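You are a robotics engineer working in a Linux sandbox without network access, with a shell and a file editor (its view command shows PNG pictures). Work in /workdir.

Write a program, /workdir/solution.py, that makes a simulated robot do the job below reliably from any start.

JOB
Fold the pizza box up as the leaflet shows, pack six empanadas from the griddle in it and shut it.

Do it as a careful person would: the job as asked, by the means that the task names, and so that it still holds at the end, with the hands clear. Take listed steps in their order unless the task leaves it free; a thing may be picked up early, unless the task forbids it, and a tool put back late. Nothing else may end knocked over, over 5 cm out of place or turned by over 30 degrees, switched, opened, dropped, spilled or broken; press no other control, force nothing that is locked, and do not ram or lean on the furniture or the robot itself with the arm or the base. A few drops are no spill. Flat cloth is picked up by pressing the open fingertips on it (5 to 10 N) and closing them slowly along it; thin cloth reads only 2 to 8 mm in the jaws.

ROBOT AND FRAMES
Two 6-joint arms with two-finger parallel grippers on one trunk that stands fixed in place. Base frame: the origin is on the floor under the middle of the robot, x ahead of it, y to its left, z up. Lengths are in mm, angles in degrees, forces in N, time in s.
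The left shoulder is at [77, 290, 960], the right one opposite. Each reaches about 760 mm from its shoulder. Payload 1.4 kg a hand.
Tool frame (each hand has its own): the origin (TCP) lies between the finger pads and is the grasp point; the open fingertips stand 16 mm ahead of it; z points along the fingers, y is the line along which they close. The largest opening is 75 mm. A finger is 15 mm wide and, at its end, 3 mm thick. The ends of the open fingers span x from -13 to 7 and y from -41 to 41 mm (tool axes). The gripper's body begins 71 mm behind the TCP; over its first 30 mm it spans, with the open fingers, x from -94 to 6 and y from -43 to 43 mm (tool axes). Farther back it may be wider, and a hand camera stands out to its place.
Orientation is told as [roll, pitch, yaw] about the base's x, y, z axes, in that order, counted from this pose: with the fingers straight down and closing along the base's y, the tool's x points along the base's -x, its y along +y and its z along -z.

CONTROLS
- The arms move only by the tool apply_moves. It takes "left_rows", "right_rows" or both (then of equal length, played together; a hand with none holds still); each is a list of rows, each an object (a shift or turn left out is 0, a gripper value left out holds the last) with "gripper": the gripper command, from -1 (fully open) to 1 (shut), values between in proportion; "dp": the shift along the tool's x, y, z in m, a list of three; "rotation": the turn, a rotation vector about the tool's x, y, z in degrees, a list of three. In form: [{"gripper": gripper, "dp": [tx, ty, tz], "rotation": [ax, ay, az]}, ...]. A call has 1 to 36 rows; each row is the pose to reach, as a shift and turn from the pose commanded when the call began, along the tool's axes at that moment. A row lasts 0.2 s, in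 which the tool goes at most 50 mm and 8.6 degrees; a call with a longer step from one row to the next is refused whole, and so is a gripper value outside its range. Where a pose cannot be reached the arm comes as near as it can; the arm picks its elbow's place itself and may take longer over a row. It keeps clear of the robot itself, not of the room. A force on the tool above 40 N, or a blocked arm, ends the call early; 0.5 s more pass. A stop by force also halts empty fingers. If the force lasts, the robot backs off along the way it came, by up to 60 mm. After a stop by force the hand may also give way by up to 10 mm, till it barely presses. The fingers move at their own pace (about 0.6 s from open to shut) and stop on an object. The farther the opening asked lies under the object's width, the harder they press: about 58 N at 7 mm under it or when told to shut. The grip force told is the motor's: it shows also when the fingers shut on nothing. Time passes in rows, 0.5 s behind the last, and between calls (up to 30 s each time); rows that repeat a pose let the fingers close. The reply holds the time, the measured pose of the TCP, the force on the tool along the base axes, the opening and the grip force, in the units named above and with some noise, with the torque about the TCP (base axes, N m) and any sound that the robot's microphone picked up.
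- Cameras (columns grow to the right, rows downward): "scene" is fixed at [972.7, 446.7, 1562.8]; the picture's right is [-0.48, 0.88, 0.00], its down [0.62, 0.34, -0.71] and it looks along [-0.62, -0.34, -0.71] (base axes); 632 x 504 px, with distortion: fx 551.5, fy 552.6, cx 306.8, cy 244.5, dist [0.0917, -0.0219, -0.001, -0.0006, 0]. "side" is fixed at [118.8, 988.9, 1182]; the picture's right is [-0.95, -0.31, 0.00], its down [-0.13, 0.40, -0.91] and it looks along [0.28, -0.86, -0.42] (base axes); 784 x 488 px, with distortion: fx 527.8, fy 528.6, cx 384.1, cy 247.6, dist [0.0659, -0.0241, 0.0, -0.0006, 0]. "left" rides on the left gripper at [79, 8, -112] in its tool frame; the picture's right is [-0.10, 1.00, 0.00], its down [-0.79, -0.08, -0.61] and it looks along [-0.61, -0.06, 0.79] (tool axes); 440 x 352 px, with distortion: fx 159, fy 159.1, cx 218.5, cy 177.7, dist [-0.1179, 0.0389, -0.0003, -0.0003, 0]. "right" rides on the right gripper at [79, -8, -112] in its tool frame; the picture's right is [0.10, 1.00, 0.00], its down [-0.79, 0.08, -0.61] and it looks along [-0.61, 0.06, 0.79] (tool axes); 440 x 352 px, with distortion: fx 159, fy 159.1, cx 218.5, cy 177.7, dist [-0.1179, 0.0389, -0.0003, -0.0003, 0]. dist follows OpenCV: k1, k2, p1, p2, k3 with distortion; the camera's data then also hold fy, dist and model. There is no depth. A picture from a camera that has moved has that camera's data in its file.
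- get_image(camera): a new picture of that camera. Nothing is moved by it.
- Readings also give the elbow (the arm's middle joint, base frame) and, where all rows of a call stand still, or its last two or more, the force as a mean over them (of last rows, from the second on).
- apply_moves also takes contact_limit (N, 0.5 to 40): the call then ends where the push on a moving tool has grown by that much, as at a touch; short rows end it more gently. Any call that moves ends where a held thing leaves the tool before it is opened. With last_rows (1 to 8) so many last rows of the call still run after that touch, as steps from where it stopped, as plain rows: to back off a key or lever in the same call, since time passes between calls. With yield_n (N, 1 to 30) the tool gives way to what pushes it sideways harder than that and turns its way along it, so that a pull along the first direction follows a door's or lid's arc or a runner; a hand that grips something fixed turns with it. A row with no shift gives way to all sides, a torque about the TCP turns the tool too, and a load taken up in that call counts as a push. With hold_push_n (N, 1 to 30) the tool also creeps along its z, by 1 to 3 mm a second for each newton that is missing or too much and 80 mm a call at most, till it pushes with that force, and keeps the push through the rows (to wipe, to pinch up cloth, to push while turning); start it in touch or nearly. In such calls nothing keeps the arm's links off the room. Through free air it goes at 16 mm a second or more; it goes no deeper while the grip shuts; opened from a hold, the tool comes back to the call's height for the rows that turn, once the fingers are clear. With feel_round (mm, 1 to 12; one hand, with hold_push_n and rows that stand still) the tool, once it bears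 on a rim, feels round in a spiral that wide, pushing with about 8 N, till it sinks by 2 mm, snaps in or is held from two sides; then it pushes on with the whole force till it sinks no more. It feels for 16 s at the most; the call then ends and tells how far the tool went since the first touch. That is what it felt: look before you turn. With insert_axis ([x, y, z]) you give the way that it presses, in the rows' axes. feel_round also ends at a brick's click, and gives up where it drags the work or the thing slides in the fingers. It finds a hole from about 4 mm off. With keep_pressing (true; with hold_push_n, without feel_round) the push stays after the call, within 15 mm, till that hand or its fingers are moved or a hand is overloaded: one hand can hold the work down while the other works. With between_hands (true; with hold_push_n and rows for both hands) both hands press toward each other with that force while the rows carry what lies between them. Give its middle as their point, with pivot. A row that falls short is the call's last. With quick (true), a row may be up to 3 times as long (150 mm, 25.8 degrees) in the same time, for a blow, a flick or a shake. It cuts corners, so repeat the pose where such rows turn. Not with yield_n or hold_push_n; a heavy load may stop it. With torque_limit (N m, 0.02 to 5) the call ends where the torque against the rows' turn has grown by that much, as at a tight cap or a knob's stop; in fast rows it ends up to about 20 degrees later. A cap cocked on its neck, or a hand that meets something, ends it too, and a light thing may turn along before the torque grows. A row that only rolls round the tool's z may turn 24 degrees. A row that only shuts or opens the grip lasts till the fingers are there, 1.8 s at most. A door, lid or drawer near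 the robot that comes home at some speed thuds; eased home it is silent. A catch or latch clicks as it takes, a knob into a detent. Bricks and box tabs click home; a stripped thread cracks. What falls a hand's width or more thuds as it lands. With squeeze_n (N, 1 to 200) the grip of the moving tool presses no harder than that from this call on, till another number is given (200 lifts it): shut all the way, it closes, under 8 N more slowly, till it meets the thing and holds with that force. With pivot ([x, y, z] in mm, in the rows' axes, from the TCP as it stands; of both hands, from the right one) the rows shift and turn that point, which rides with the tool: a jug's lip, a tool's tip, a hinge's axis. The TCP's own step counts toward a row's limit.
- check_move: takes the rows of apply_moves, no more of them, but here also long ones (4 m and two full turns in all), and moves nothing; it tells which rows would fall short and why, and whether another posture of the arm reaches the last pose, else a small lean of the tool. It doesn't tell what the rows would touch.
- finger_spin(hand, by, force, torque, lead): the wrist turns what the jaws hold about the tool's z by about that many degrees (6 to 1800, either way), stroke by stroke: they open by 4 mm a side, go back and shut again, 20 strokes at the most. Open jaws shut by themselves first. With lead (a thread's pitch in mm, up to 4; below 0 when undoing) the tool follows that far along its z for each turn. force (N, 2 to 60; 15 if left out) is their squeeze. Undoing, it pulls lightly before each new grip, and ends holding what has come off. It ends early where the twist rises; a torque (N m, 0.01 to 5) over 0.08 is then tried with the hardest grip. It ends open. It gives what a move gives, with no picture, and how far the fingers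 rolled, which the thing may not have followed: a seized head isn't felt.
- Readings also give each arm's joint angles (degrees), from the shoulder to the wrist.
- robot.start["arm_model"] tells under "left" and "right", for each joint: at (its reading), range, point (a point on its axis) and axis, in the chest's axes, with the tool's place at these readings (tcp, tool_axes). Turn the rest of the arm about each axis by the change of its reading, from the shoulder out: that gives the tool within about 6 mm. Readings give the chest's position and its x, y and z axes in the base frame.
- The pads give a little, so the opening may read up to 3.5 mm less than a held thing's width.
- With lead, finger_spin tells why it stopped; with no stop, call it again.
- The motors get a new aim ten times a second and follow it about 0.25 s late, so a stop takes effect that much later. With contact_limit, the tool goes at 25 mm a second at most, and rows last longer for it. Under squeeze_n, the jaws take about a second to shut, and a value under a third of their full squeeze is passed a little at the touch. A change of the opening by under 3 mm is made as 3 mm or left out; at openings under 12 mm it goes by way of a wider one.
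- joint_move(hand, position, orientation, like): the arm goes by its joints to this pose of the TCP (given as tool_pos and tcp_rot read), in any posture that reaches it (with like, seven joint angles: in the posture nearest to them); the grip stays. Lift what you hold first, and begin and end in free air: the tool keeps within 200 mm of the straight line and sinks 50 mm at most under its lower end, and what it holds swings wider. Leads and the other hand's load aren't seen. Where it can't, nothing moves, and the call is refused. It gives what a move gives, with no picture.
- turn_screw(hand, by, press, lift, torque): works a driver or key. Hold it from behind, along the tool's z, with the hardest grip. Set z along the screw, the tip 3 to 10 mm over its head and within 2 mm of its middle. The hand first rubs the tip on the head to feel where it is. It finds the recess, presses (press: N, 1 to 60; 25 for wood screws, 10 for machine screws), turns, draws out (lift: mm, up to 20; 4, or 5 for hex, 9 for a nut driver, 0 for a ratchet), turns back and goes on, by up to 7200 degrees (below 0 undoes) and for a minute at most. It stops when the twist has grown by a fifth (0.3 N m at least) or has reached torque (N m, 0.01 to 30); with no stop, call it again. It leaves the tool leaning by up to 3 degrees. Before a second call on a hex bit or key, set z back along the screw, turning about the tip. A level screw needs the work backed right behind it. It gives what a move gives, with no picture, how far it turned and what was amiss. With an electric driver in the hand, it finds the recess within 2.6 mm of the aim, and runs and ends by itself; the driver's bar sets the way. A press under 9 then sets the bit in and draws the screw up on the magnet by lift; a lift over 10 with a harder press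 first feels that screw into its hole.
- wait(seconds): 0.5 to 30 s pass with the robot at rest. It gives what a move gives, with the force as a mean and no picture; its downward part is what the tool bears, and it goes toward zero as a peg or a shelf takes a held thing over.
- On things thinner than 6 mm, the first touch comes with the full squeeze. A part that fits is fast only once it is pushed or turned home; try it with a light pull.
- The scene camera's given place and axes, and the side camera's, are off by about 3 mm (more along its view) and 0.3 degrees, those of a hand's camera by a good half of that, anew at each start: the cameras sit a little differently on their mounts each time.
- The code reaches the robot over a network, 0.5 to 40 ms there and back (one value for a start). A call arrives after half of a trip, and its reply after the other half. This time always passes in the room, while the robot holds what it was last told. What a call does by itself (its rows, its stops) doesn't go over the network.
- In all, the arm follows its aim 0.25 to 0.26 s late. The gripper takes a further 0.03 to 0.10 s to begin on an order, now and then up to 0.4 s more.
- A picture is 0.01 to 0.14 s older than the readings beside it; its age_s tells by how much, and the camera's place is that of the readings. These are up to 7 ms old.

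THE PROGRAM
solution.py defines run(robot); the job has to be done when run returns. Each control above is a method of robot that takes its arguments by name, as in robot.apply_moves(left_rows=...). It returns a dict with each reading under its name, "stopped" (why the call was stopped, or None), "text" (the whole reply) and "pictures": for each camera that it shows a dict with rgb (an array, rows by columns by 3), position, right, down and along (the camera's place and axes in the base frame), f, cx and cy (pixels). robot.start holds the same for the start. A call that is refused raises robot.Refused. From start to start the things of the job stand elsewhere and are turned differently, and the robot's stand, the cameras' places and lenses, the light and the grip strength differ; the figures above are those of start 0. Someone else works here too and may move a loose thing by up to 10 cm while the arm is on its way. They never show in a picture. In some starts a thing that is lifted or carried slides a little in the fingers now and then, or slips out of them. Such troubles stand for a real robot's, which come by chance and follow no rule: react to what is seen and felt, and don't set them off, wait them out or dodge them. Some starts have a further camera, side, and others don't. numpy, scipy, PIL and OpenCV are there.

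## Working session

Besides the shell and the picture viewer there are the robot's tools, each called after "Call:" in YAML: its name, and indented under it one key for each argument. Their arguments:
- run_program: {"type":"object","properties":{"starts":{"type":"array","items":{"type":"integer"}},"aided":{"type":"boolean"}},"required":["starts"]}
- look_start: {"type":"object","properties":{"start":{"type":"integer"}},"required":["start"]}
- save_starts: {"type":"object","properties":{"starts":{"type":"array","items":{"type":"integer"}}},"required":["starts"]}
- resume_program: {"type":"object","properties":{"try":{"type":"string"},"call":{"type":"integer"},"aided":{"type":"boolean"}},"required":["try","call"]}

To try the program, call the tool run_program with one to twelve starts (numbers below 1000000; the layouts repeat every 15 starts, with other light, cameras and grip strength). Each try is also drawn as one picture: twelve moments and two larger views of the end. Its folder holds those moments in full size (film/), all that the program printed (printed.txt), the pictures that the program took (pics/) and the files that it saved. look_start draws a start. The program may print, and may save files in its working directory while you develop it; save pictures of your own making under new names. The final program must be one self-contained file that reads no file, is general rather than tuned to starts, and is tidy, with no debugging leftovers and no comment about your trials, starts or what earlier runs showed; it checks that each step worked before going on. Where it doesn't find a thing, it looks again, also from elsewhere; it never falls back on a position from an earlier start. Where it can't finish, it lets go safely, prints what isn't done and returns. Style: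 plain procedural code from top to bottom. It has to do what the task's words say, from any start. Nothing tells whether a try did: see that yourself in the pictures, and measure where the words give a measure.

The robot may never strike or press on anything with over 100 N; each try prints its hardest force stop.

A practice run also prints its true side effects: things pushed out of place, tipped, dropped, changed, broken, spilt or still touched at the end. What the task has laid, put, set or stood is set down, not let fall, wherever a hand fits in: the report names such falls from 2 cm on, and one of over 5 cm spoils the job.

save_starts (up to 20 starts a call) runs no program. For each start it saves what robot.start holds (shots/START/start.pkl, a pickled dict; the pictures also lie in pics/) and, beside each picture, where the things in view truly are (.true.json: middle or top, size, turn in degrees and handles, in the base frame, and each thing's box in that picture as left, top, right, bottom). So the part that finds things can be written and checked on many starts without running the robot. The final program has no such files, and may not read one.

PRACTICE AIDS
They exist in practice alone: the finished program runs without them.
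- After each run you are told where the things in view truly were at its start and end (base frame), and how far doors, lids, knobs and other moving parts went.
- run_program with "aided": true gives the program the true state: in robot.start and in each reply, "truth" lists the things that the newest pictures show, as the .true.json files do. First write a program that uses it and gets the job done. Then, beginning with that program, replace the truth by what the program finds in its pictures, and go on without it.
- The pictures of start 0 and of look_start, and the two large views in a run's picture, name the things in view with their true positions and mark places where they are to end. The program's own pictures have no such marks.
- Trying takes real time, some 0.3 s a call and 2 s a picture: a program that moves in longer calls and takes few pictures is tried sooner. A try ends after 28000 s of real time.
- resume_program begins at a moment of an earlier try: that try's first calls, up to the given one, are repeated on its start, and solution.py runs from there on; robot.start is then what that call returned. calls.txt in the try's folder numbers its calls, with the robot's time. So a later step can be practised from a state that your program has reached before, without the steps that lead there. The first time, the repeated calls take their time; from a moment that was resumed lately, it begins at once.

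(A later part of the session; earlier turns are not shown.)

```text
truly, at the end (base frame, mm): pizza box middle [386.0, 50.0, 741.0], turned 3.0 degrees; empanada middle [347.0, -4.0, 756.0], turned -176.0 degrees; pizza box inside top [386.0, 52.0, 743.0], turned 3.0 degrees; empanada middle [343.0, 43.0, 756.0], turned -177.0 degrees; empanada middle [341.0, 96.0, 756.0], turned -178.0 degrees; empanada middle [433.0, 4.0, 756.0], turned -176.0 degrees; empanada middle [432.0, 51.0, 756.0], turned -175.0 degrees; empanada middle [428.0, 104.0, 756.0], turned -176.0 degrees; sponge middle [310.0, -640.0, 836.0], turned 0.0 degrees; kitchen scale middle [70.0, -700.0, 829.0], turned 180.0 degrees; pastry ball middle [310.0, -770.0, 836.0], turned 83.0 degrees; pastry ball middle [380.0, -770.0, 836.0], turned 41.0 degrees; griddle middle [495.0, -287.0, 745.0], turned 113.0 degrees; pizza box left back ear middle [308.0, 144.0, 767.0], turned to 89.5 degrees (shut 90.0, open 0.0); pizza box back wall middle [381.0, 153.0, 767.0], turned to 87.6 degrees (shut 90.0, open 0.0); pizza box right back ear middle [454.0, 153.0, 767.0], turned to 89.5 degrees (shut 90.0, open 0.0)
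truly, parts that move: pizza box left side turns from 90 (shut) to 0 (open) degrees: 0 at the start, 0 to 135.9 on the way, 90 at the end; pizza box left front ear turns from 90 (shut) to 0 (open) degrees: -0 at the start, -2.4 to 157 on the way, 89.6 at the end; pizza box left back ear turns from 90 (shut) to 0 (open) degrees: 0 at the start, -2.5 to 166.6 on the way, 89.5 at the end; pizza box front wall turns from 90 (shut) to 0 (open) degrees: -0 at the start, -0 to 90.5 on the way, 89.4 at the end; pizza box wall top turns from 90 (shut) to 0 (open) degrees: -0 at the start, -0 to 91 on the way, 90.9 at the end; pizza box inner wall turns from 90 (shut) to 0 (open) degrees: 0 at the start, 0 to 115.9 on the way, 88.3 at the end; kitchen scale tare button slides from 0 (shut) to 2 (open) mm: -0 at the start, -0 to -0 on the way, -0 at the end; pizza box back wall turns from 90 (shut) to 0 (open) degrees: -0 at the start, -2.9 to 90.6 on the way, 87.6 at the end
The box is folded, holds six empanadas and is shut.

start 107: the program ran to its end; ended at 1141 s after 647 calls; force stops 0; side effects: none; picture: runs/136_start107/film.png
truly, at the start (base frame, mm): pizza box middle [396.0, 88.0, 741.0], turned 26.0 degrees; empanada middle [447.0, -205.0, 757.0], turned 10.0 degrees; pizza box inside top [395.0, 90.0, 743.0], turned 26.0 degrees; empanada middle [454.0, -283.0, 757.0], turned 3.0 degrees; empanada middle [242.0, -224.0, 757.0], turned 9.0 degrees; empanada middle [345.0, -214.0, 757.0], turned 2.0 degrees; empanada middle [351.0, -292.0, 757.0], turned 11.0 degrees; empanada middle [249.0, -301.0, 757.0], turned 0.0 degrees; pizza box left side middle [282.0, 31.0, 741.0], turned to 0.0 degrees (shut 90.0, open 0.0); pizza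 box left back ear middle [226.0, 145.0, 741.0], turned to 0.0 degrees (shut 90.0, open 0.0); pizza box left front ear middle [339.0, -83.0, 741.0], turned to -0.0 degrees (shut 90.0, open 0.0); pizza box back wall middle [339.0, 202.0, 741.0], turned to -0.0 degrees (shut 90.0, open 0.0); pizza box front wall middle [453.0, -26.0, 741.0], turned to -0.0 degrees (shut 90.0, open 0.0); griddle middle [348.0, -255.0, 745.0], turned -85.0 degrees; pizza box wall top middle [465.0, -52.0, 741.0], turned to -0.0 degrees (shut 90.0, open 0.0); pizza box inner wall middle [478.0, -77.0, 741.0], turned to 0.0 degrees (shut 90.0, open 0.0)
truly, at the end (base frame, mm): pizza box middle [392.0, 54.0, 741.0], turned 4.0 degrees; empanada middle [354.0, -1.0, 756.0], turned -1.0 degrees; pizza box inside top [391.0, 56.0, 743.0], turned 4.0 degrees; empanada middle [348.0, 48.0, 756.0], turned 1.0 degrees; empanada middle [347.0, 101.0, 756.0], turned 5.0 degrees; empanada middle [442.0, 7.0, 756.0], turned 7.0 degrees; empanada middle [438.0, 56.0, 756.0], turned 6.0 degrees; empanada middle [433.0, 108.0, 756.0], turned 6.0 degrees; sponge middle [210.0, -640.0, 836.0], turned 0.0 degrees; griddle middle [348.0, -255.0, 745.0], turned -85.0 degrees; pastry ball middle [280.0, -770.0, 836.0], turned 41.0 degrees; pastry ball middle [210.0, -770.0, 836.0], turned 83.0 degrees; pizza box left back ear middle [312.0, 147.0, 767.0], turned to 89.5 degrees (shut 90.0, open 0.0); pizza box back wall middle [385.0, 156.0, 767.0], turned to 88.9 degrees (shut 90.0, open 0.0); pizza box right back ear middle [458.0, 157.0, 767.0], turned to 89.6 degrees (shut 90.0, open 0.0); kitchen scale tare button middle [-85.0, -614.0, 839.0], slid to -0.0 (shut 0.0, open 2.0)
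truly, parts that move: pizza box left side turns from 90 (shut) to 0 (open) degrees: 0 at the start, 0 to 135.7 on the way, 89 at the end; pizza box left back ear turns from 90 (shut) to 0 (open) degrees: 0 at the start, -1.9 to 169.9 on the way, 89.5 at the end; pizza box left front ear turns from 90 (shut) to 0 (open) degrees: -0 at the start, -1.8 to 154.3 on the way, 89.6 at the end; pizza box back wall turns from 90 (shut) to 0 (open) degrees: -0 at the start, -2.9 to 90.7 on the way, 88.9 at the end; pizza box front wall turns from 90 (shut) to 0 (open) degrees: -0 at the start, -0 to 90.7 on the way, 89.5 at the end; pizza box wall top turns from 90 (shut) to 0 (open) degrees: -0 at the start, -0 to 85.9 on the way, 85.8 at the end; pizza box inner wall turns from 90 (shut) to 0 (open) degrees: 0 at the start, 0 to 122.3 on the way, 93.4 at the end; pizza box right side turns from 90 (shut) to 0 (open) degrees: 0 at the start, 0 to 136.1 on the way, 89.7 at the end
The box is folded, holds six empanadas and is shut.

start 108: the program ran to its end; ended at 1105 s after 627 calls; force stops 0; side effects: none; picture: runs/136_start108/film.png
truly, at the start (base frame, mm): pizza box middle [389.0, 212.0, 741.0], turned -5.0 degrees; empanada middle [567.0, -209.0, 757.0], turned -8.0 degrees; pizza box inside top [389.0, 213.0, 743.0], turned -5.0 degrees; empanada middle [574.0, -132.0, 757.0], turned -1.0 degrees; empanada middle [369.0, -112.0, 757.0], turned -2.0 degrees; empanada middle [472.0, -122.0, 757.0], turned -9.0 degrees; empanada middle [464.0, -199.0, 757.0], turned 0.0 degrees; empanada middle [362.0, -189.0, 757.0], turned -11.0 degrees; sponge middle [310.0, -540.0, 836.0], turned 0.0 degrees; pizza box left front ear middle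 [251.0, 97.0, 741.0], turned to -0.0 degrees (shut 90.0, open 0.0); pastry ball middle [310.0, -670.0, 836.0], turned 83.0 degrees; kitchen scale middle [70.0, -600.0, 829.0], turned 180.0 degrees; pizza box wall top middle [374.0, 56.0, 741.0], turned to -0.0 degrees (shut 90.0, open 0.0); pizza box front wall middle [377.0, 85.0, 741.0], turned to -0.0 degrees (shut 90.0, open 0.0); pizza box inner wall middle [372.0, 28.0, 741.0], turned to 0.0 degrees (shut 90.0, open 0.0); pastry ball middle [380.0, -670.0, 836.0], turned 41.0 degrees
truly, at the end (base frame, mm): pizza box middle [384.0, 55.0, 741.0], turned 3.0 degrees; empanada middle [345.0, -1.0, 756.0], turned 6.0 degrees; pizza box inside top [384.0, 57.0, 743.0], turned 3.0 degrees; empanada middle [342.0, 52.0, 756.0], turned 4.0 degrees; empanada middle [339.0, 103.0, 756.0], turned 5.0 degrees; empanada middle [432.0, 6.0, 756.0], turned 5.0 degrees; empanada middle [433.0, 57.0, 756.0], turned 5.0 degrees; empanada middle [428.0, 109.0, 756.0], turned 3.0 degrees; sponge middle [310.0, -540.0, 836.0], turned 0.0 degrees; pastry ball middle [310.0, -670.0, 836.0], turned 83.0 degrees; pastry ball middle [380.0, -670.0, 836.0], turned 41.0 degrees; kitchen scale middle [70.0, -600.0, 829.0], turned 180.0 degrees; pestle middle [190.0, -750.0, 890.0], turned 0.0 degrees; pizza box left back ear middle [306.0, 149.0, 767.0], turned to 89.5 degrees (shut 90.0, open 0.0); pizza box back wall middle [378.0, 157.0, 767.0], turned to 88.3 degrees (shut 90.0, open 0.0); pizza box right back ear middle [452.0, 157.0, 767.0], turned to 89.5 degrees (shut 90.0, open 0.0)
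truly, parts that move: pizza box left front ear turns from 90 (shut) to 0 (open) degrees: -0 at the start, -2.7 to 153.8 on the way, 89.6 at the end; pizza box wall top turns from 90 (shut) to 0 (open) degrees: -0 at the start, -0 to 90.8 on the way, 90.6 at the end; pizza box front wall turns from 90 (shut) to 0 (open) degrees: -0 at the start, -0 to 90.5 on the way, 89.4 at the end; pizza box inner wall turns from 90 (shut) to 0 (open) degrees: 0 at the start, 0 to 115.5 on the way, 88.6 at the end; pizza box right side turns from 90 (shut) to 0 (open) degrees: 0 at the start, 0 to 135.7 on the way, 89.7 at the end; pizza box back wall turns from 90 (shut) to 0 (open) degrees: -0 at the start, -3 to 90.6 on the way, 88.3 at the end; pizza box left side turns from 90 (shut) to 0 (open) degrees: 0 at the start, 0 to 136 on the way, 89.5 at the end; pizza box right front ear turns from 90 (shut) to 0 (open) degrees: -0 at the start, -1.8 to 155.1 on the way, 89.6 at the end
The box is folded, holds six empanadas and is shut.

start 109: the program ran to its end; ended at 1288 s after 716 calls; force stops 0; side effects: none; picture: runs/136_start109/film.png
truly, at the start (base frame, mm): pizza box middle [331.0, 161.0, 741.0], turned 59.0 degrees; empanada middle [583.0, -19.0, 757.0], turned 69.0 degrees; pizza box inside top [330.0, 162.0, 743.0], turned 59.0 degrees; empanada middle [551.0, -117.0, 757.0], turned 76.0 degrees; empanada middle [625.0, -141.0, 757.0], turned 67.0 degrees; empanada middle [657.0, -44.0, 757.0], turned 78.0 degrees; empanada middle [689.0, 54.0, 757.0], turned 70.0 degrees; empanada middle [615.0, 78.0, 757.0], turned 77.0 degrees; pizza box right side middle [398.0, 269.0, 741.0], turned to 0.0 degrees (shut 90.0, open 0.0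); pizza box back wall middle [223.0, 227.0, 741.0], turned to -0.0 degrees (shut 90.0, open 0.0); pizza box right back ear middle [290.0, 335.0, 741.0], turned to 0.0 degrees (shut 90.0, open 0.0); pizza box front wall middle [440.0, 95.0, 741.0], turned to -0.0 degrees (shut 90.0, open 0.0); pizza box right front ear middle [506.0, 203.0, 741.0], turned to -0.0 degrees (shut 90.0, open 0.0); pizza box left side middle [265.0, 52.0, 741.0], turned to 0.0 degrees (shut 90.0, open 0.0); pizza box wall top middle [465.0, 79.0, 741.0], turned to -0.0 degrees (shut 90.0, open 0.0); pizza box left back ear middle [157.0, 119.0, 741.0], turned to 0.0 degrees (shut 90.0, open 0.0)
truly, at the end (base frame, mm): pizza box middle [391.0, 66.0, 741.0], turned 7.0 degrees; empanada middle [353.0, 12.0, 756.0], turned 10.0 degrees; pizza box inside top [391.0, 67.0, 743.0], turned 7.0 degrees; empanada middle [344.0, 62.0, 756.0], turned 13.0 degrees; empanada middle [338.0, 115.0, 756.0], turned 10.0 degrees; empanada middle [442.0, 22.0, 756.0], turned 12.0 degrees; empanada middle [436.0, 72.0, 756.0], turned 11.0 degrees; empanada middle [426.0, 123.0, 756.0], turned 10.0 degrees; kitchen scale tare button middle [515.0, -565.0, 839.0], slid to -0.0 (shut 0.0, open 2.0); pizza box leaflet middle [573.0, 490.0, 873.0], turned -45.0 degrees; pizza box left back ear middle [307.0, 155.0, 767.0], turned to 89.6 degrees (shut 90.0, open 0.0); pizza box back wall middle [379.0, 167.0, 767.0], turned to 89.3 degrees (shut 90.0, open 0.0); pizza box right back ear middle [452.0, 172.0, 767.0], turned to 89.6 degrees (shut 90.0, open 0.0); kitchen scale middle [615.0, -587.0, 829.0], turned -135.0 degrees; pizza box lid middle [390.0, 71.0, 789.0], turned to 92.7 degrees (shut 90.0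, open 0.0); pizza box left lid wing middle [295.0, 57.0, 769.0], turned to 93.0 degrees (shut 90.0, open 0.0)
truly, parts that move: pizza box right side turns from 90 (shut) to 0 (open) degrees: 0 at the start, 0 to 136.4 on the way, 89.5 at the end; pizza box back wall turns from 90 (shut) to 0 (open) degrees: -0 at the start, -31.4 to 90.6 on the way, 89.3 at the end; pizza box right back ear turns from 90 (shut) to 0 (open) degrees: 0 at the start, -2.9 to 167.7 on the way, 89.6 at the end; pizza box front wall turns from 90 (shut) to 0 (open) degrees: -0 at the start, -0 to 90.5 on the way, 89.4 at the end; pizza box right front ear turns from 90 (shut) to 0 (open) degrees: -0 at the start, -2.8 to 147.9 on the way, 89.6 at the end; pizza box left side turns from 90 (shut) to 0 (open) degrees: 0 at the start, 0 to 136.6 on the way, 89.4 at the end; pizza box wall top turns from 90 (shut) to 0 (open) degrees: -0 at the start, -0 to 91.5 on the way, 91.4 at the end; pizza box left back ear turns from 90 (shut) to 0 (open) degrees: 0 at the start, -3.1 to 164.4 on the way, 89.6 at the end
The box is folded, holds six empanadas and is shut.

start 110: the program ran to its end; ended at 1131 s after 649 calls; force stops 0; side effects: none; picture: runs/136_start110/film.png
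truly, at the start (base frame, mm): pizza box middle [398.0, 165.0, 741.0], turned -4.0 degrees; empanada middle [352.0, -120.0, 757.0], turned 154.0 degrees; pizza box inside top [398.0, 167.0, 743.0], turned -4.0 degrees; empanada middle [507.0, -276.0, 757.0], turned 160.0 degrees; empanada middle [446.0, -163.0, 757.0], turned 162.0 degrees; empanada middle [539.0, -205.0, 757.0], turned 151.0 degrees; empanada middle [413.0, -234.0, 757.0], turned 153.0 degrees; empanada middle [320.0, -191.0, 757.0], turned 161.0 degrees; sponge middle [210.0, -540.0, 836.0], turned 0.0 degrees; pastry ball middle [210.0, -670.0, 836.0], turned 83.0 degrees; pizza box left front ear middle [261.0, 48.0, 741.0], turned to -0.0 degrees (shut 90.0, open 0.0); pastry ball middle [280.0, -670.0, 836.0], turned 41.0 degrees; pizza box front wall middle [388.0, 38.0, 741.0], turned to -0.0 degrees (shut 90.0, open 0.0); pizza box wall top middle [385.0, 9.0, 741.0], turned to -0.0 degrees (shut 90.0, open 0.0); pizza box left side middle [271.0, 175.0, 741.0], turned to 0.0 degrees (shut 90.0, open 0.0); pizza box inner wall middle [383.0, -19.0, 741.0], turned to -0.0 degrees (shut 90.0, open 0.0)
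truly, at the end (base frame, mm): pizza box middle [383.0, 55.0, 741.0], turned 3.0 degrees; empanada middle [346.0, 0.0, 756.0], turned -175.0 degrees; pizza box inside top [383.0, 57.0, 743.0], turned 3.0 degrees; empanada middle [341.0, 48.0, 756.0], turned -175.0 degrees; empanada middle [337.0, 101.0, 756.0], turned -178.0 degrees; empanada middle [435.0, 9.0, 756.0], turned -177.0 degrees; empanada middle [431.0, 57.0, 756.0], turned -174.0 degrees; empanada middle [428.0, 109.0, 756.0], turned -175.0 degrees; sponge middle [210.0, -540.0, 836.0], turned 0.0 degrees; pastry ball middle [280.0, -670.0, 836.0], turned 41.0 degrees; pastry ball middle [210.0, -670.0, 836.0], turned 83.0 degrees; pestle middle [90.0, -750.0, 890.0], turned 0.0 degrees; kitchen scale middle [-30.0, -600.0, 829.0], turned 180.0 degrees; pizza box left back ear middle [305.0, 150.0, 767.0], turned to 89.5 degrees (shut 90.0, open 0.0); pizza box back wall middle [378.0, 157.0, 767.0], turned to 88.5 degrees (shut 90.0, open 0.0); griddle middle [430.0, -197.0, 745.0], turned 66.0 degrees
truly, parts that move: pizza box left front ear turns from 90 (shut) to 0 (open) degrees: -0 at the start, -2.5 to 154.3 on the way, 89.6 at the end; pizza box front wall turns from 90 (shut) to 0 (open) degrees: -0 at the start, -0 to 90.5 on the way, 89.4 at the end; pizza box wall top turns from 90 (shut) to 0 (open) degrees: -0 at the start, -0 to 90.2 on the way, 90 at the end; pizza box left side turns from 90 (shut) to 0 (open) degrees: 0 at the start, 0 to 135.7 on the way, 89.5 at the end; pizza box inner wall turns from 90 (shut) to 0 (open) degrees: -0 at the start, -0 to 117.5 on the way, 89.2 at the end; pizza box right side turns from 90 (shut) to 0 (open) degrees: 0 at the start, 0 to 136.2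 on the way, 89.9 at the end; pizza box back wall turns from 90 (shut) to 0 (open) degrees: -0 at the start, -3 to 90.6 on the way, 88.5 at the end; pizza box right front ear turns from 90 (shut) to 0 (open) degrees: -0 at the start, -2.5 to 152.9 on the way, 89.6 at the end
The box is folded, holds six empanadas and is shut.

start 111: the program ran to its end; ended at 1166 s after 652 calls; force stops 1, the hardest at 40 N; side effects: none; picture: runs/136_start111/film.png
truly, at the start (base frame, mm): pizza box middle [408.0, 156.0, 741.0], turned 8.0 degrees; empanada middle [358.0, -203.0, 757.0], turned -6.0 degrees; pizza box inside top [408.0, 158.0, 743.0], turned 8.0 degrees; empanada middle [460.0, -205.0, 757.0], turned 5.0 degrees; empanada middle [359.0, -125.0, 757.0], turned 3.0 degrees; empanada middle [563.0, -207.0, 757.0], turned -3.0 degrees; empanada middle [462.0, -127.0, 757.0], turned -4.0 degrees; empanada middle [565.0, -129.0, 757.0], turned 4.0 degrees; pizza box left side middle [283.0, 138.0, 741.0], turned to 0.0 degrees (shut 90.0, open 0.0); pizza box left front ear middle [301.0, 12.0, 741.0], turned to -0.0 degrees (shut 90.0, open 0.0); pizza box front wall middle [427.0, 30.0, 741.0], turned to -0.0 degrees (shut 90.0, open 0.0); pizza box wall top middle [431.0, 2.0, 741.0], turned to -0.0 degrees (shut 90.0, open 0.0); pizza box left back ear middle [265.0, 263.0, 741.0], turned to 0.0 degrees (shut 90.0, open 0.0); pizza box inner wall middle [435.0, -27.0, 741.0], turned to 0.0 degrees (shut 90.0, open 0.0); pizza box back wall middle [390.0, 282.0, 741.0], turned to -0.0 degrees (shut 90.0, open 0.0); pizza box right side middle [534.0, 174.0, 741.0], turned to 0.0 degrees (shut 90.0, open 0.0)
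truly, at the end (base frame, mm): pizza box middle [384.0, 63.0, 741.0], turned 5.0 degrees; empanada middle [345.0, 8.0, 756.0], turned 6.0 degrees; pizza box inside top [384.0, 65.0, 743.0], turned 5.0 degrees; empanada middle [341.0, 56.0, 756.0], turned 6.0 degrees; empanada middle [336.0, 109.0, 756.0], turned 6.0 degrees; empanada middle [434.0, 18.0, 756.0], turned 6.0 degrees; empanada middle [428.0, 67.0, 756.0], turned 8.0 degrees; empanada middle [426.0, 120.0, 756.0], turned 8.0 degrees; sponge middle [310.0, -540.0, 836.0], turned 0.0 degrees; pastry ball middle [310.0, -670.0, 836.0], turned 83.0 degrees; pastry ball middle [380.0, -670.0, 836.0], turned 41.0 degrees; kitchen scale middle [70.0, -600.0, 829.0], turned 180.0 degrees; pestle middle [190.0, -750.0, 890.0], turned 0.0 degrees; pizza box left back ear middle [304.0, 155.0, 767.0], turned to 89.5 degrees (shut 90.0, open 0.0); pizza box back wall middle [376.0, 165.0, 767.0], turned to 89.2 degrees (shut 90.0, open 0.0); pizza box right back ear middle [449.0, 167.0, 767.0], turned to 89.5 degrees (shut 90.0, open 0.0)
truly, parts that move: pizza box left side turns from 90 (shut) to 0 (open) degrees: 0 at the start, 0 to 136.7 on the way, 89.2 at the end; pizza box left front ear turns from 90 (shut) to 0 (open) degrees: -0 at the start, -3.2 to 158.1 on the way, 89.6 at the end; pizza box front wall turns from 90 (shut) to 0 (open) degrees: -0 at the start, -0 to 90.5 on the way, 89.4 at the end; pizza box wall top turns from 90 (shut) to 0 (open) degrees: -0 at the start, -0 to 91.1 on the way, 90 at the end; pizza box left back ear turns from 90 (shut) to 0 (open) degrees: 0 at the start, -3.3 to 165.6 on the way, 89.5 at the end; pizza box inner wall turns from 90 (shut) to 0 (open) degrees: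 0 at the start, 0 to 117.8 on the way, 89.2 at the end; pizza box back wall turns from 90 (shut) to 0 (open) degrees: -0 at the start, -3 to 90.6 on the way, 89.2 at the end; pizza box right side turns from 90 (shut) to 0 (open) degrees: 0 at the start, 0 to 136.2 on the way, 89.5 at the end
The box is folded, holds six empanadas and is shut.
```

```bash
cd /workdir; ls runs/136_start100 runs/136_start100/film; ls runs/136_start100/pics | tail -5; python3 -c "
import cv2
print(cv2.imread('runs/136_start100/film.png').shape)"
```

```text
runs/136_start100:
calls.txt
film
film.png
pics
printed.txt
solution.py

runs/136_start100/film:
00_0s.png
01_37s.png
02_87s.png
03_132s.png
04_190s.png
05_304s.png
06_425s.png
07_618s.png
08_722s.png
09_846s.png
10_1044s.png
11_1149s.png
694_right.png
695_scene.json
695_scene.png
696_side.json
696_side.png
(1000, 1280, 3)
```

View /workdir/runs/136_start100/film.png

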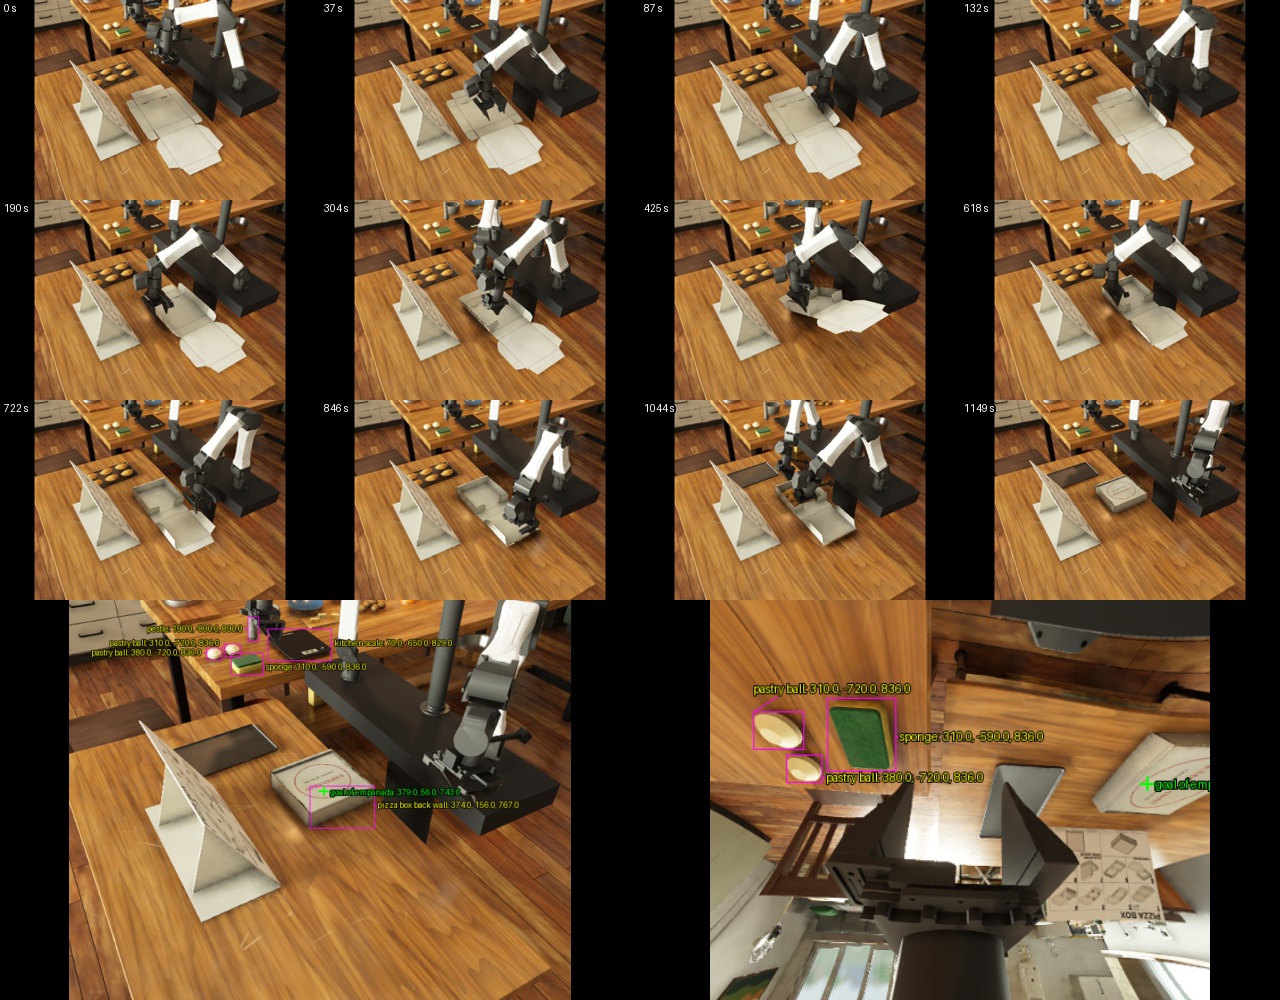

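```bash
cd /workdir; cat src/i_lid.py | sed -n '/^FRONT_VIEWS/,$p'; cat > dev/ends.py <<'E'
import sys,glob,cv2,numpy as np
tiles=[]
for d in sorted(glob.glob('/workdir/runs/%s_*/'%sys.argv[1])):
    C=[l.split() for l in open(d+'calls.txt') if l[0].isdigit()]
    F=sorted(glob.glob(d+'pics/*_right.png'),key=lambda f:int(f.split('/')[-1].split('_')[0]))
    im=cv2.imread(F[int(sys.argv[2])])[0:200,20:420]
    cv2.putText(im,d.split('start')[1][:-1],(5,20),0,.6,(0,255,0),2); tiles.append(im)
while len(tiles)%3: tiles.append(tiles[0]*0)
cv2.imwrite('/workdir/dev/out/a.png',np.vstack([np.hstack(tiles[i:i+3]) for i in range(0,len(tiles),3)]))
E
tail -12 runs/136_start100/calls.txt | cut -c1-100; ls runs/136_start100/pics/*.png | sort -t/ -k4 -n | tail -12; python3 dev/ends.py 136 -2
```

```text
FRONT_VIEWS = [at((20, -190, 150), ori(0, 25, -20), 75), at((0, -210, 170), ori(70, 0, -25), 75)]
BEHIND_LID = ori(0, -40, -15)


def on_lid(wall, bend, s, off=0, u=5):
    """The point s along the lid and off its outer face, with the back wall and the lid's crease at these folds."""
    t = wall + bend
    return vec(u, HALF + WALL * cos(wall) + s * cos(t) + off * sin(t), 1.5 + WALL * sin(wall) + s * sin(t) - off * cos(t))


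def brown_share(shot, v, height):
    """How much of a level square, about this point over the box's middle line, is not covered by white card."""
    c, B = box_frame()
    grid = (np.stack(np.meshgrid(*[np.arange(-70, 71, 4)] * 2), -1) + (0, v)) @ B[:2, :2].T + c[:2]
    brown, shown = from_above(shot, 'brown', height, grid)
    return (shown & (brown > .4)).sum() / max(1, shown.sum())


def lid_lies_open():
    travel('left', at((20, 300, 250), ori(0, 0, -5), 75))
    return brown_share(snap('left'), 265, CARD) < .5


def nudge_back_ears():
    """An ear that a finger has brushed outward would jam the back wall, so push both in again."""
    R = ori(0, -22, -12)
    look('left', [at((0, 175, 110), ori(0, -10, -12), 0)], reach=14)
    for u in (-60, 60):
        behind = at((u, 122, 30), R, 0)
        over = dict(behind, tip=vec(u, 130, 85))
        move('left', over, behind, *[at((u, 94, 30), R, 0, push=(0, -1, 0))] * 2, behind, over, step=10, squeeze_n=200)


def stop_front():
    """Stand the shut right hand before the front wall, so that the box can't slide that way."""
    R = ori(0, 30, -25)
    travel('right', at((0, -140, 110), R, 0), squeeze_n=200)
    move('right', at((0, -120, 26), R, 0), at((0, -105, 26), R, 0), step=12)


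def lift_lid():
    """Raise the lid by its flap till the back wall's crease has given. Let go, it rests clear of the table."""
    look('left', [at((20, 330, 130), ori(), 75)], {'back wall': (0, 12), 'lid flap': (40, 100)}, 14)
    fold, rest = angle('lid flap'), angle('back wall')

    def gripping(t, w=3, ask=0, load=0):
        push = 1.2 * toward(-t) - min(1, t / 15) * toward(90 - t)
        P = on_lid(.85 * t, .15 * t, LID_LENGTH, u=10) + 20 * toward(90 - t - fold)
        ways = [at(P, ori(0, min(fold - 90 + t, 42) - less, -24 - t / 10), w, ask=ask, push=load * push)
                for less in range(0, 21, 2)]
        return next((way for way in ways if reaches('left', way)), ways[-1])

    start, folds = gripping(rest, 40, 40), np.linspace(rest, 85, 13)
    travel('left', dict(start, tip=start['tip'] - 70 * start['R'][:, 2]), squeeze_n=25)
    move('left', start, *[gripping(rest)] * 5, step=20)
    if not in_jaws('left'):
        raise Trouble('the lid flap is not in the jaws')
    move('left', *[gripping(t, load=1) for t in folds[1:]], step=15, carry_on=lambda: in_jaws('left'))
    dwell(5)
    move('left', *[gripping(t) for t in folds[11:4:-1]], step=20)
    end = gripping(folds[5], 50, 50)
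    move('left', *[end] * 3, dict(end, tip=end['tip'] - 50 * end['R'][:, 2]),
         at(end['tip'] + (0, 20, 100), ori(0, -20, -20), 50), step=20)


def on_face(wall, bend, s, R, force):
    return at(on_lid(wall, bend, s, 3), R, 0, push=force * toward(-wall - bend))


def swing_lid():
    """Get under the lid's edge with the shut left hand and swing it over. Returns the last waypoint."""
    def leaned(lean):
        return ori(0, -lean, -12 - .4 * lean)

    def under_edge(wall, bend, lean, depth, force=0):
        R = leaned(lean)
        return at(on_lid(wall, bend, 193, 2) + depth * R[:, 2] + 4 * R[:, 1], R, 0, push=force * toward(-wall - bend))

    start, end = under_edge(14, 0, 55, 30), on_face(90, 48, 100, ori(0, -20, -15), 2.2)
    travel('left', dict(start, tip=start['tip'] + (0, 75, 160)), squeeze_n=200)
    move('left', dict(start, tip=start['tip'] + (0, 60, 0)), dict(start, tip=start['tip'] + (0, 10, 0)))
    move('left', under_edge(25, 5, 55, 35, 1.5), under_edge(45, 10, 48, 45, 1.5), on_face(65, 14, 140, leaned(35), 1.5),
         on_face(82, 18, 140, leaned(20), 1.5), on_face(90, 25, 140, leaned(8), 1.5), step=12)
    S['swung'] = True
    move('left', on_face(90, 38, 125, ori(0, -8, -15), 1.8), end, step=10)
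    return end


def push_lid_up():
    """A creased lid is pushed just above its crease, or its wings would catch on the ears. Returns the last waypoint."""
    start, end = at((5, 200, 55), BEHIND_LID, 0), on_face(90, 50, 70, BEHIND_LID, 3)
    travel('left', dict(start, tip=start['tip'] + (0, 60, 170)), squeeze_n=200)
    move('left', start)
    move('left', *[on_face(wall, 45, 12, BEHIND_LID, wall / 20) for wall in (45, 60, 75, 90, 90, 90)], end, step=8)
    return end


def hold_lid_ajar(way):
    """Make sure that the back wall has come up, then clear the right hand away and lower the lid farther."""
    if tip_of('left')[1] > way['tip'][1] + 14:
        move('left', dict(way, tip=way['tip'] + (0, 150, 40), push=0 * UP), step=15)
        raise Trouble('the back wall is jammed')
    move('right', at((0, -150, 45), ori(0, 25, -25), 0), at((0, -190, 150), ori(0, 20, -25), 75))
    move('left', on_face(90, 60, 70, BEHIND_LID, 3), step=10)
    believe([CREASE['back wall'], CREASE['lid']], (90, 59), (2, 4))
    look('right', FRONT_VIEWS, {'lid': (30, 80), 'lid flap': (30, 110)}, 14)
    if angle('lid') < 48:
        raise Trouble('the lid is caught on a side wall')


def on_lid_top(ajar, s, roll, push=(0, 0, 0), off=2):
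    return at(on_lid(90, 90 - ajar, s, off, 0), ori(0, roll, -20), 75, 1, push=push)


def fold_flap_in(farther):
    """One right fingertip keeps the lid down while the other takes the flap in behind the front wall."""
    S['lag'], force = np.zeros(6), 3.5
    for ajar, v, z, share in ((24, -104, 100, .4), (21, -90, 91, .8), (18, -84, 81, 1), (14, -84, 69, 1),
                              (10, -85, 60, .9), (5, -89, 58, .4)):
        R = ori(0, atan(WALL + 5 + (HALF - v - 74) * sin(ajar) / cos(ajar) - z, 74), -20)
        for _ in range(4):
            way = at((0, v + farther, z), R, 75, -1, push=share * vec(0, force, -2), other=DOWN)
            if press_on('right', way, .6, step=6)[1] > -2 or share < 1:
                break
            force += .8
    return tip_of('right', 1)[2] < 85


def tuck():
    """The right hand takes the lid over from the left, which then backs the box, and presses it home."""
    travel('right', on_lid_top(30, 160, -5, off=65), squeeze_n=200)
    move('right', on_lid_top(30, 150, -5, off=40), on_lid_top(30, 150, -3), on_lid_top(26, 150, 0, 1.5 * DOWN), step=12)
    R = ori(0, -15, -12)
    move('left', at(on_lid(90, 60, 70, 20), BEHIND_LID, 0), at((0, 135, 70), ori(0, -25, -12), 0),
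         at((0, 125, 38), R, 0), at((0, 107, 38), R, 0, push=(0, -2, 0)), step=12)
    for farther in (0, 3, 6):
        if fold_flap_in(farther):
            move('right', on_lid_top(5, 150, 3, (0, -1.5, -2)), step=8)
            move('right', on_lid_top(3, 165, 0, (0, -1, -3)), on_lid_top(0, 170, 0, 8 * DOWN), step=6)
            dwell(5)
            break
        move('right', on_lid_top(16, 130, 5), on_lid_top(26, 150, 0), step=8)
    move('left', at((0, 140, 38), R, 0), at((0, 180, 150), R, 0))
    P = tip_of('right', 1)
    move('right', *[at(P + height * UP, ori(0, 0, -20), 75, 1) for height in (2, 100)], step=12)


def lid_is_shut():
    """No empanada may show through the opening, and the lid's edges must lie level with the walls."""
    shots = []
    for view in FRONT_VIEWS:
        travel('right', view)
        shots.append(snap('right'))
    if brown_share(shots[0], 0, WALL) > .1:
        return False
    believe([CREASE['back wall'], CREASE['lid'], CREASE['lid flap']], 90, 1)
    recognise(shots + [snap(name) for name in S['fixed']], {'lid': (72, 95)}, 14)
    return angle('back wall') + angle('lid') > 176


def shut_lid():
    if S['unsure']:
        look('right', FRONT_VIEWS, reach=45)
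    S['unsure'] = []
    try:
        lies_open = lid_lies_open()
        stop_front()
        if lies_open:
            nudge_back_ears()
            lift_lid()
        hold_lid_ajar(push_lid_up() if S['swung'] and not lies_open else swing_lid())
        tuck()
        park('left')
        dwell(15)
        if not lid_is_shut():
            raise Trouble('the lid does not stay shut')
        park('right')
    except Trouble:
        S['unsure'] = carried_by('back wall')
        raise
629 1118.7 s wait
630 1120.4 s apply_moves
631 1123.3 s apply_moves
632 1125.5 s apply_moves
633 1141.0 s wait
634 1142.8 s apply_moves
635 1142.8 s get_image
636 1145.9 s apply_moves
637 1145.9 s get_image
638 1146.0 s get_image
639 1146.0 s get_image
640 1149.3 s apply_moves
runs/136_start100/pics/633_right.png
runs/136_start100/pics/644_right.png
runs/136_start100/pics/646_right.png
runs/136_start100/pics/648_left.png
runs/136_start100/pics/652_left.png
runs/136_start100/pics/657_left.png
runs/136_start100/pics/671_right.png
runs/136_start100/pics/673_right.png
runs/136_start100/pics/692_right.png
runs/136_start100/pics/694_right.png
runs/136_start100/pics/695_scene.png
runs/136_start100/pics/696_side.png
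```

View /workdir/dev/out/a.png

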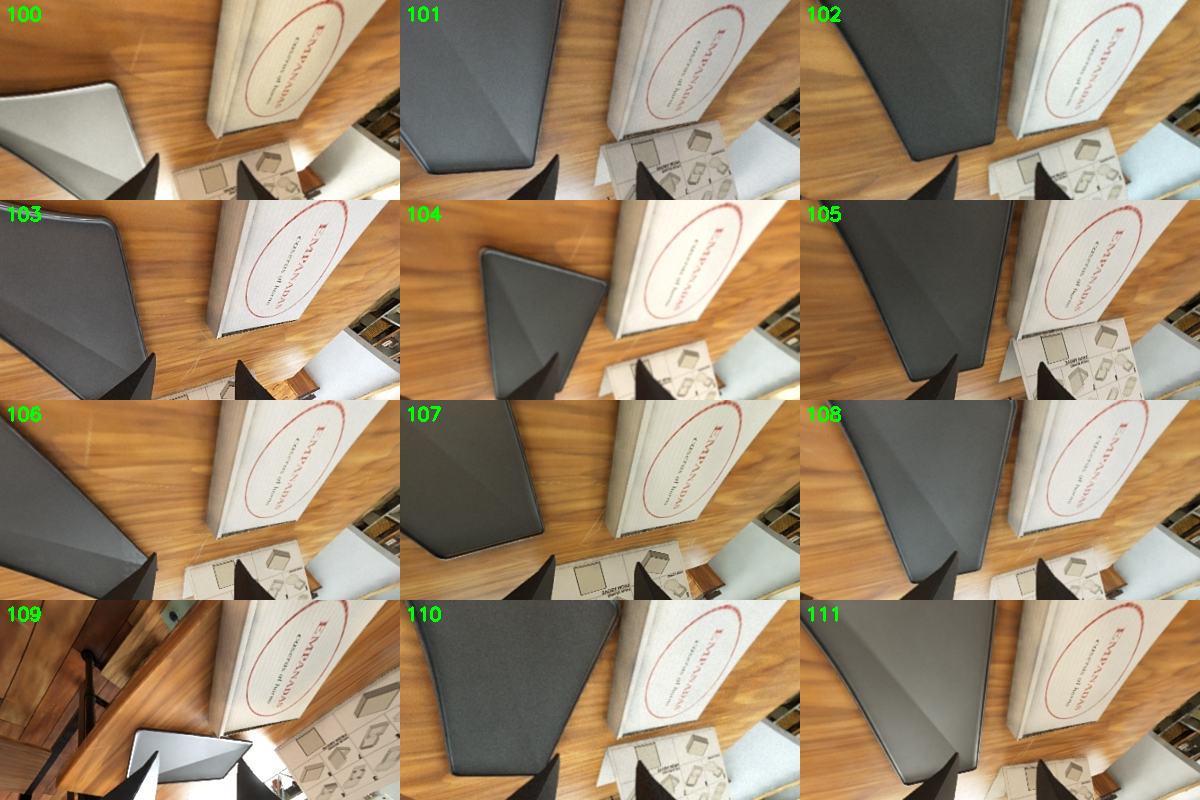

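```bash
cd /workdir; cat > dev/ends2.py <<'E'
import sys,glob,cv2,numpy as np
tiles=[]
for d in sorted(glob.glob('/workdir/runs/%s_*/'%sys.argv[1])):
    F=sorted(glob.glob(d+'film/*.png'))
    im=cv2.imread(F[-1]); h,w=im.shape[:2]
    G=sorted(glob.glob(d+'pics/*_right.png'),key=lambda f:int(f.split('/')[-1].split('_')[0]))
    a=cv2.imread(G[-1])[0:180,110:350]
    b=cv2.resize(im[int(h*.3):int(h*.66),int(w*.34):int(w*.68)],(190,180),interpolation=cv2.INTER_CUBIC)
    im=np.hstack([a,b]); cv2.putText(im,d.split('start')[1][:-1],(5,20),0,.6,(0,255,0),2); tiles.append(im)
while len(tiles)%3: tiles.append(tiles[0]*0)
cv2.imwrite('/workdir/dev/out/a.png',np.vstack([np.hstack(tiles[i:i+3]) for i in range(0,len(tiles),3)]))
E
python3 dev/ends2.py 136
```

```text
(no output)
```

View /workdir/dev/out/a.png

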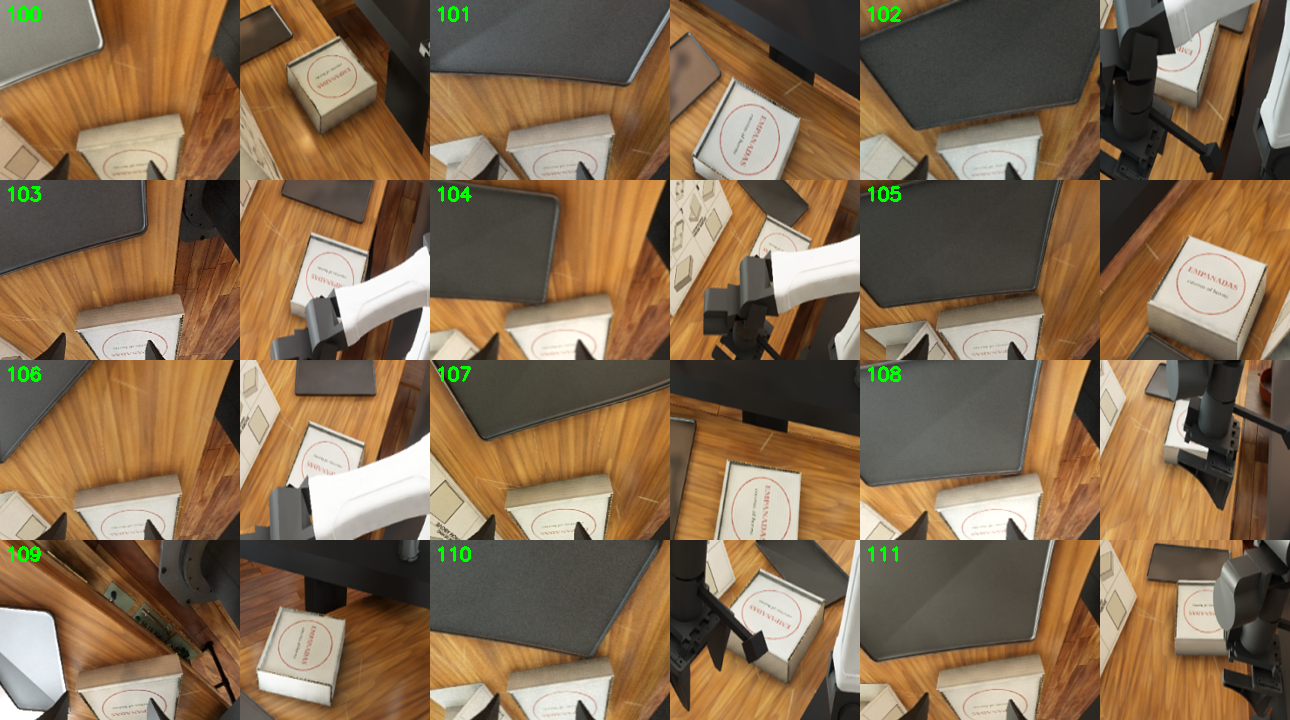

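```bash
cd /workdir; cmp main.py solution.py && echo same
```

```text
same
```

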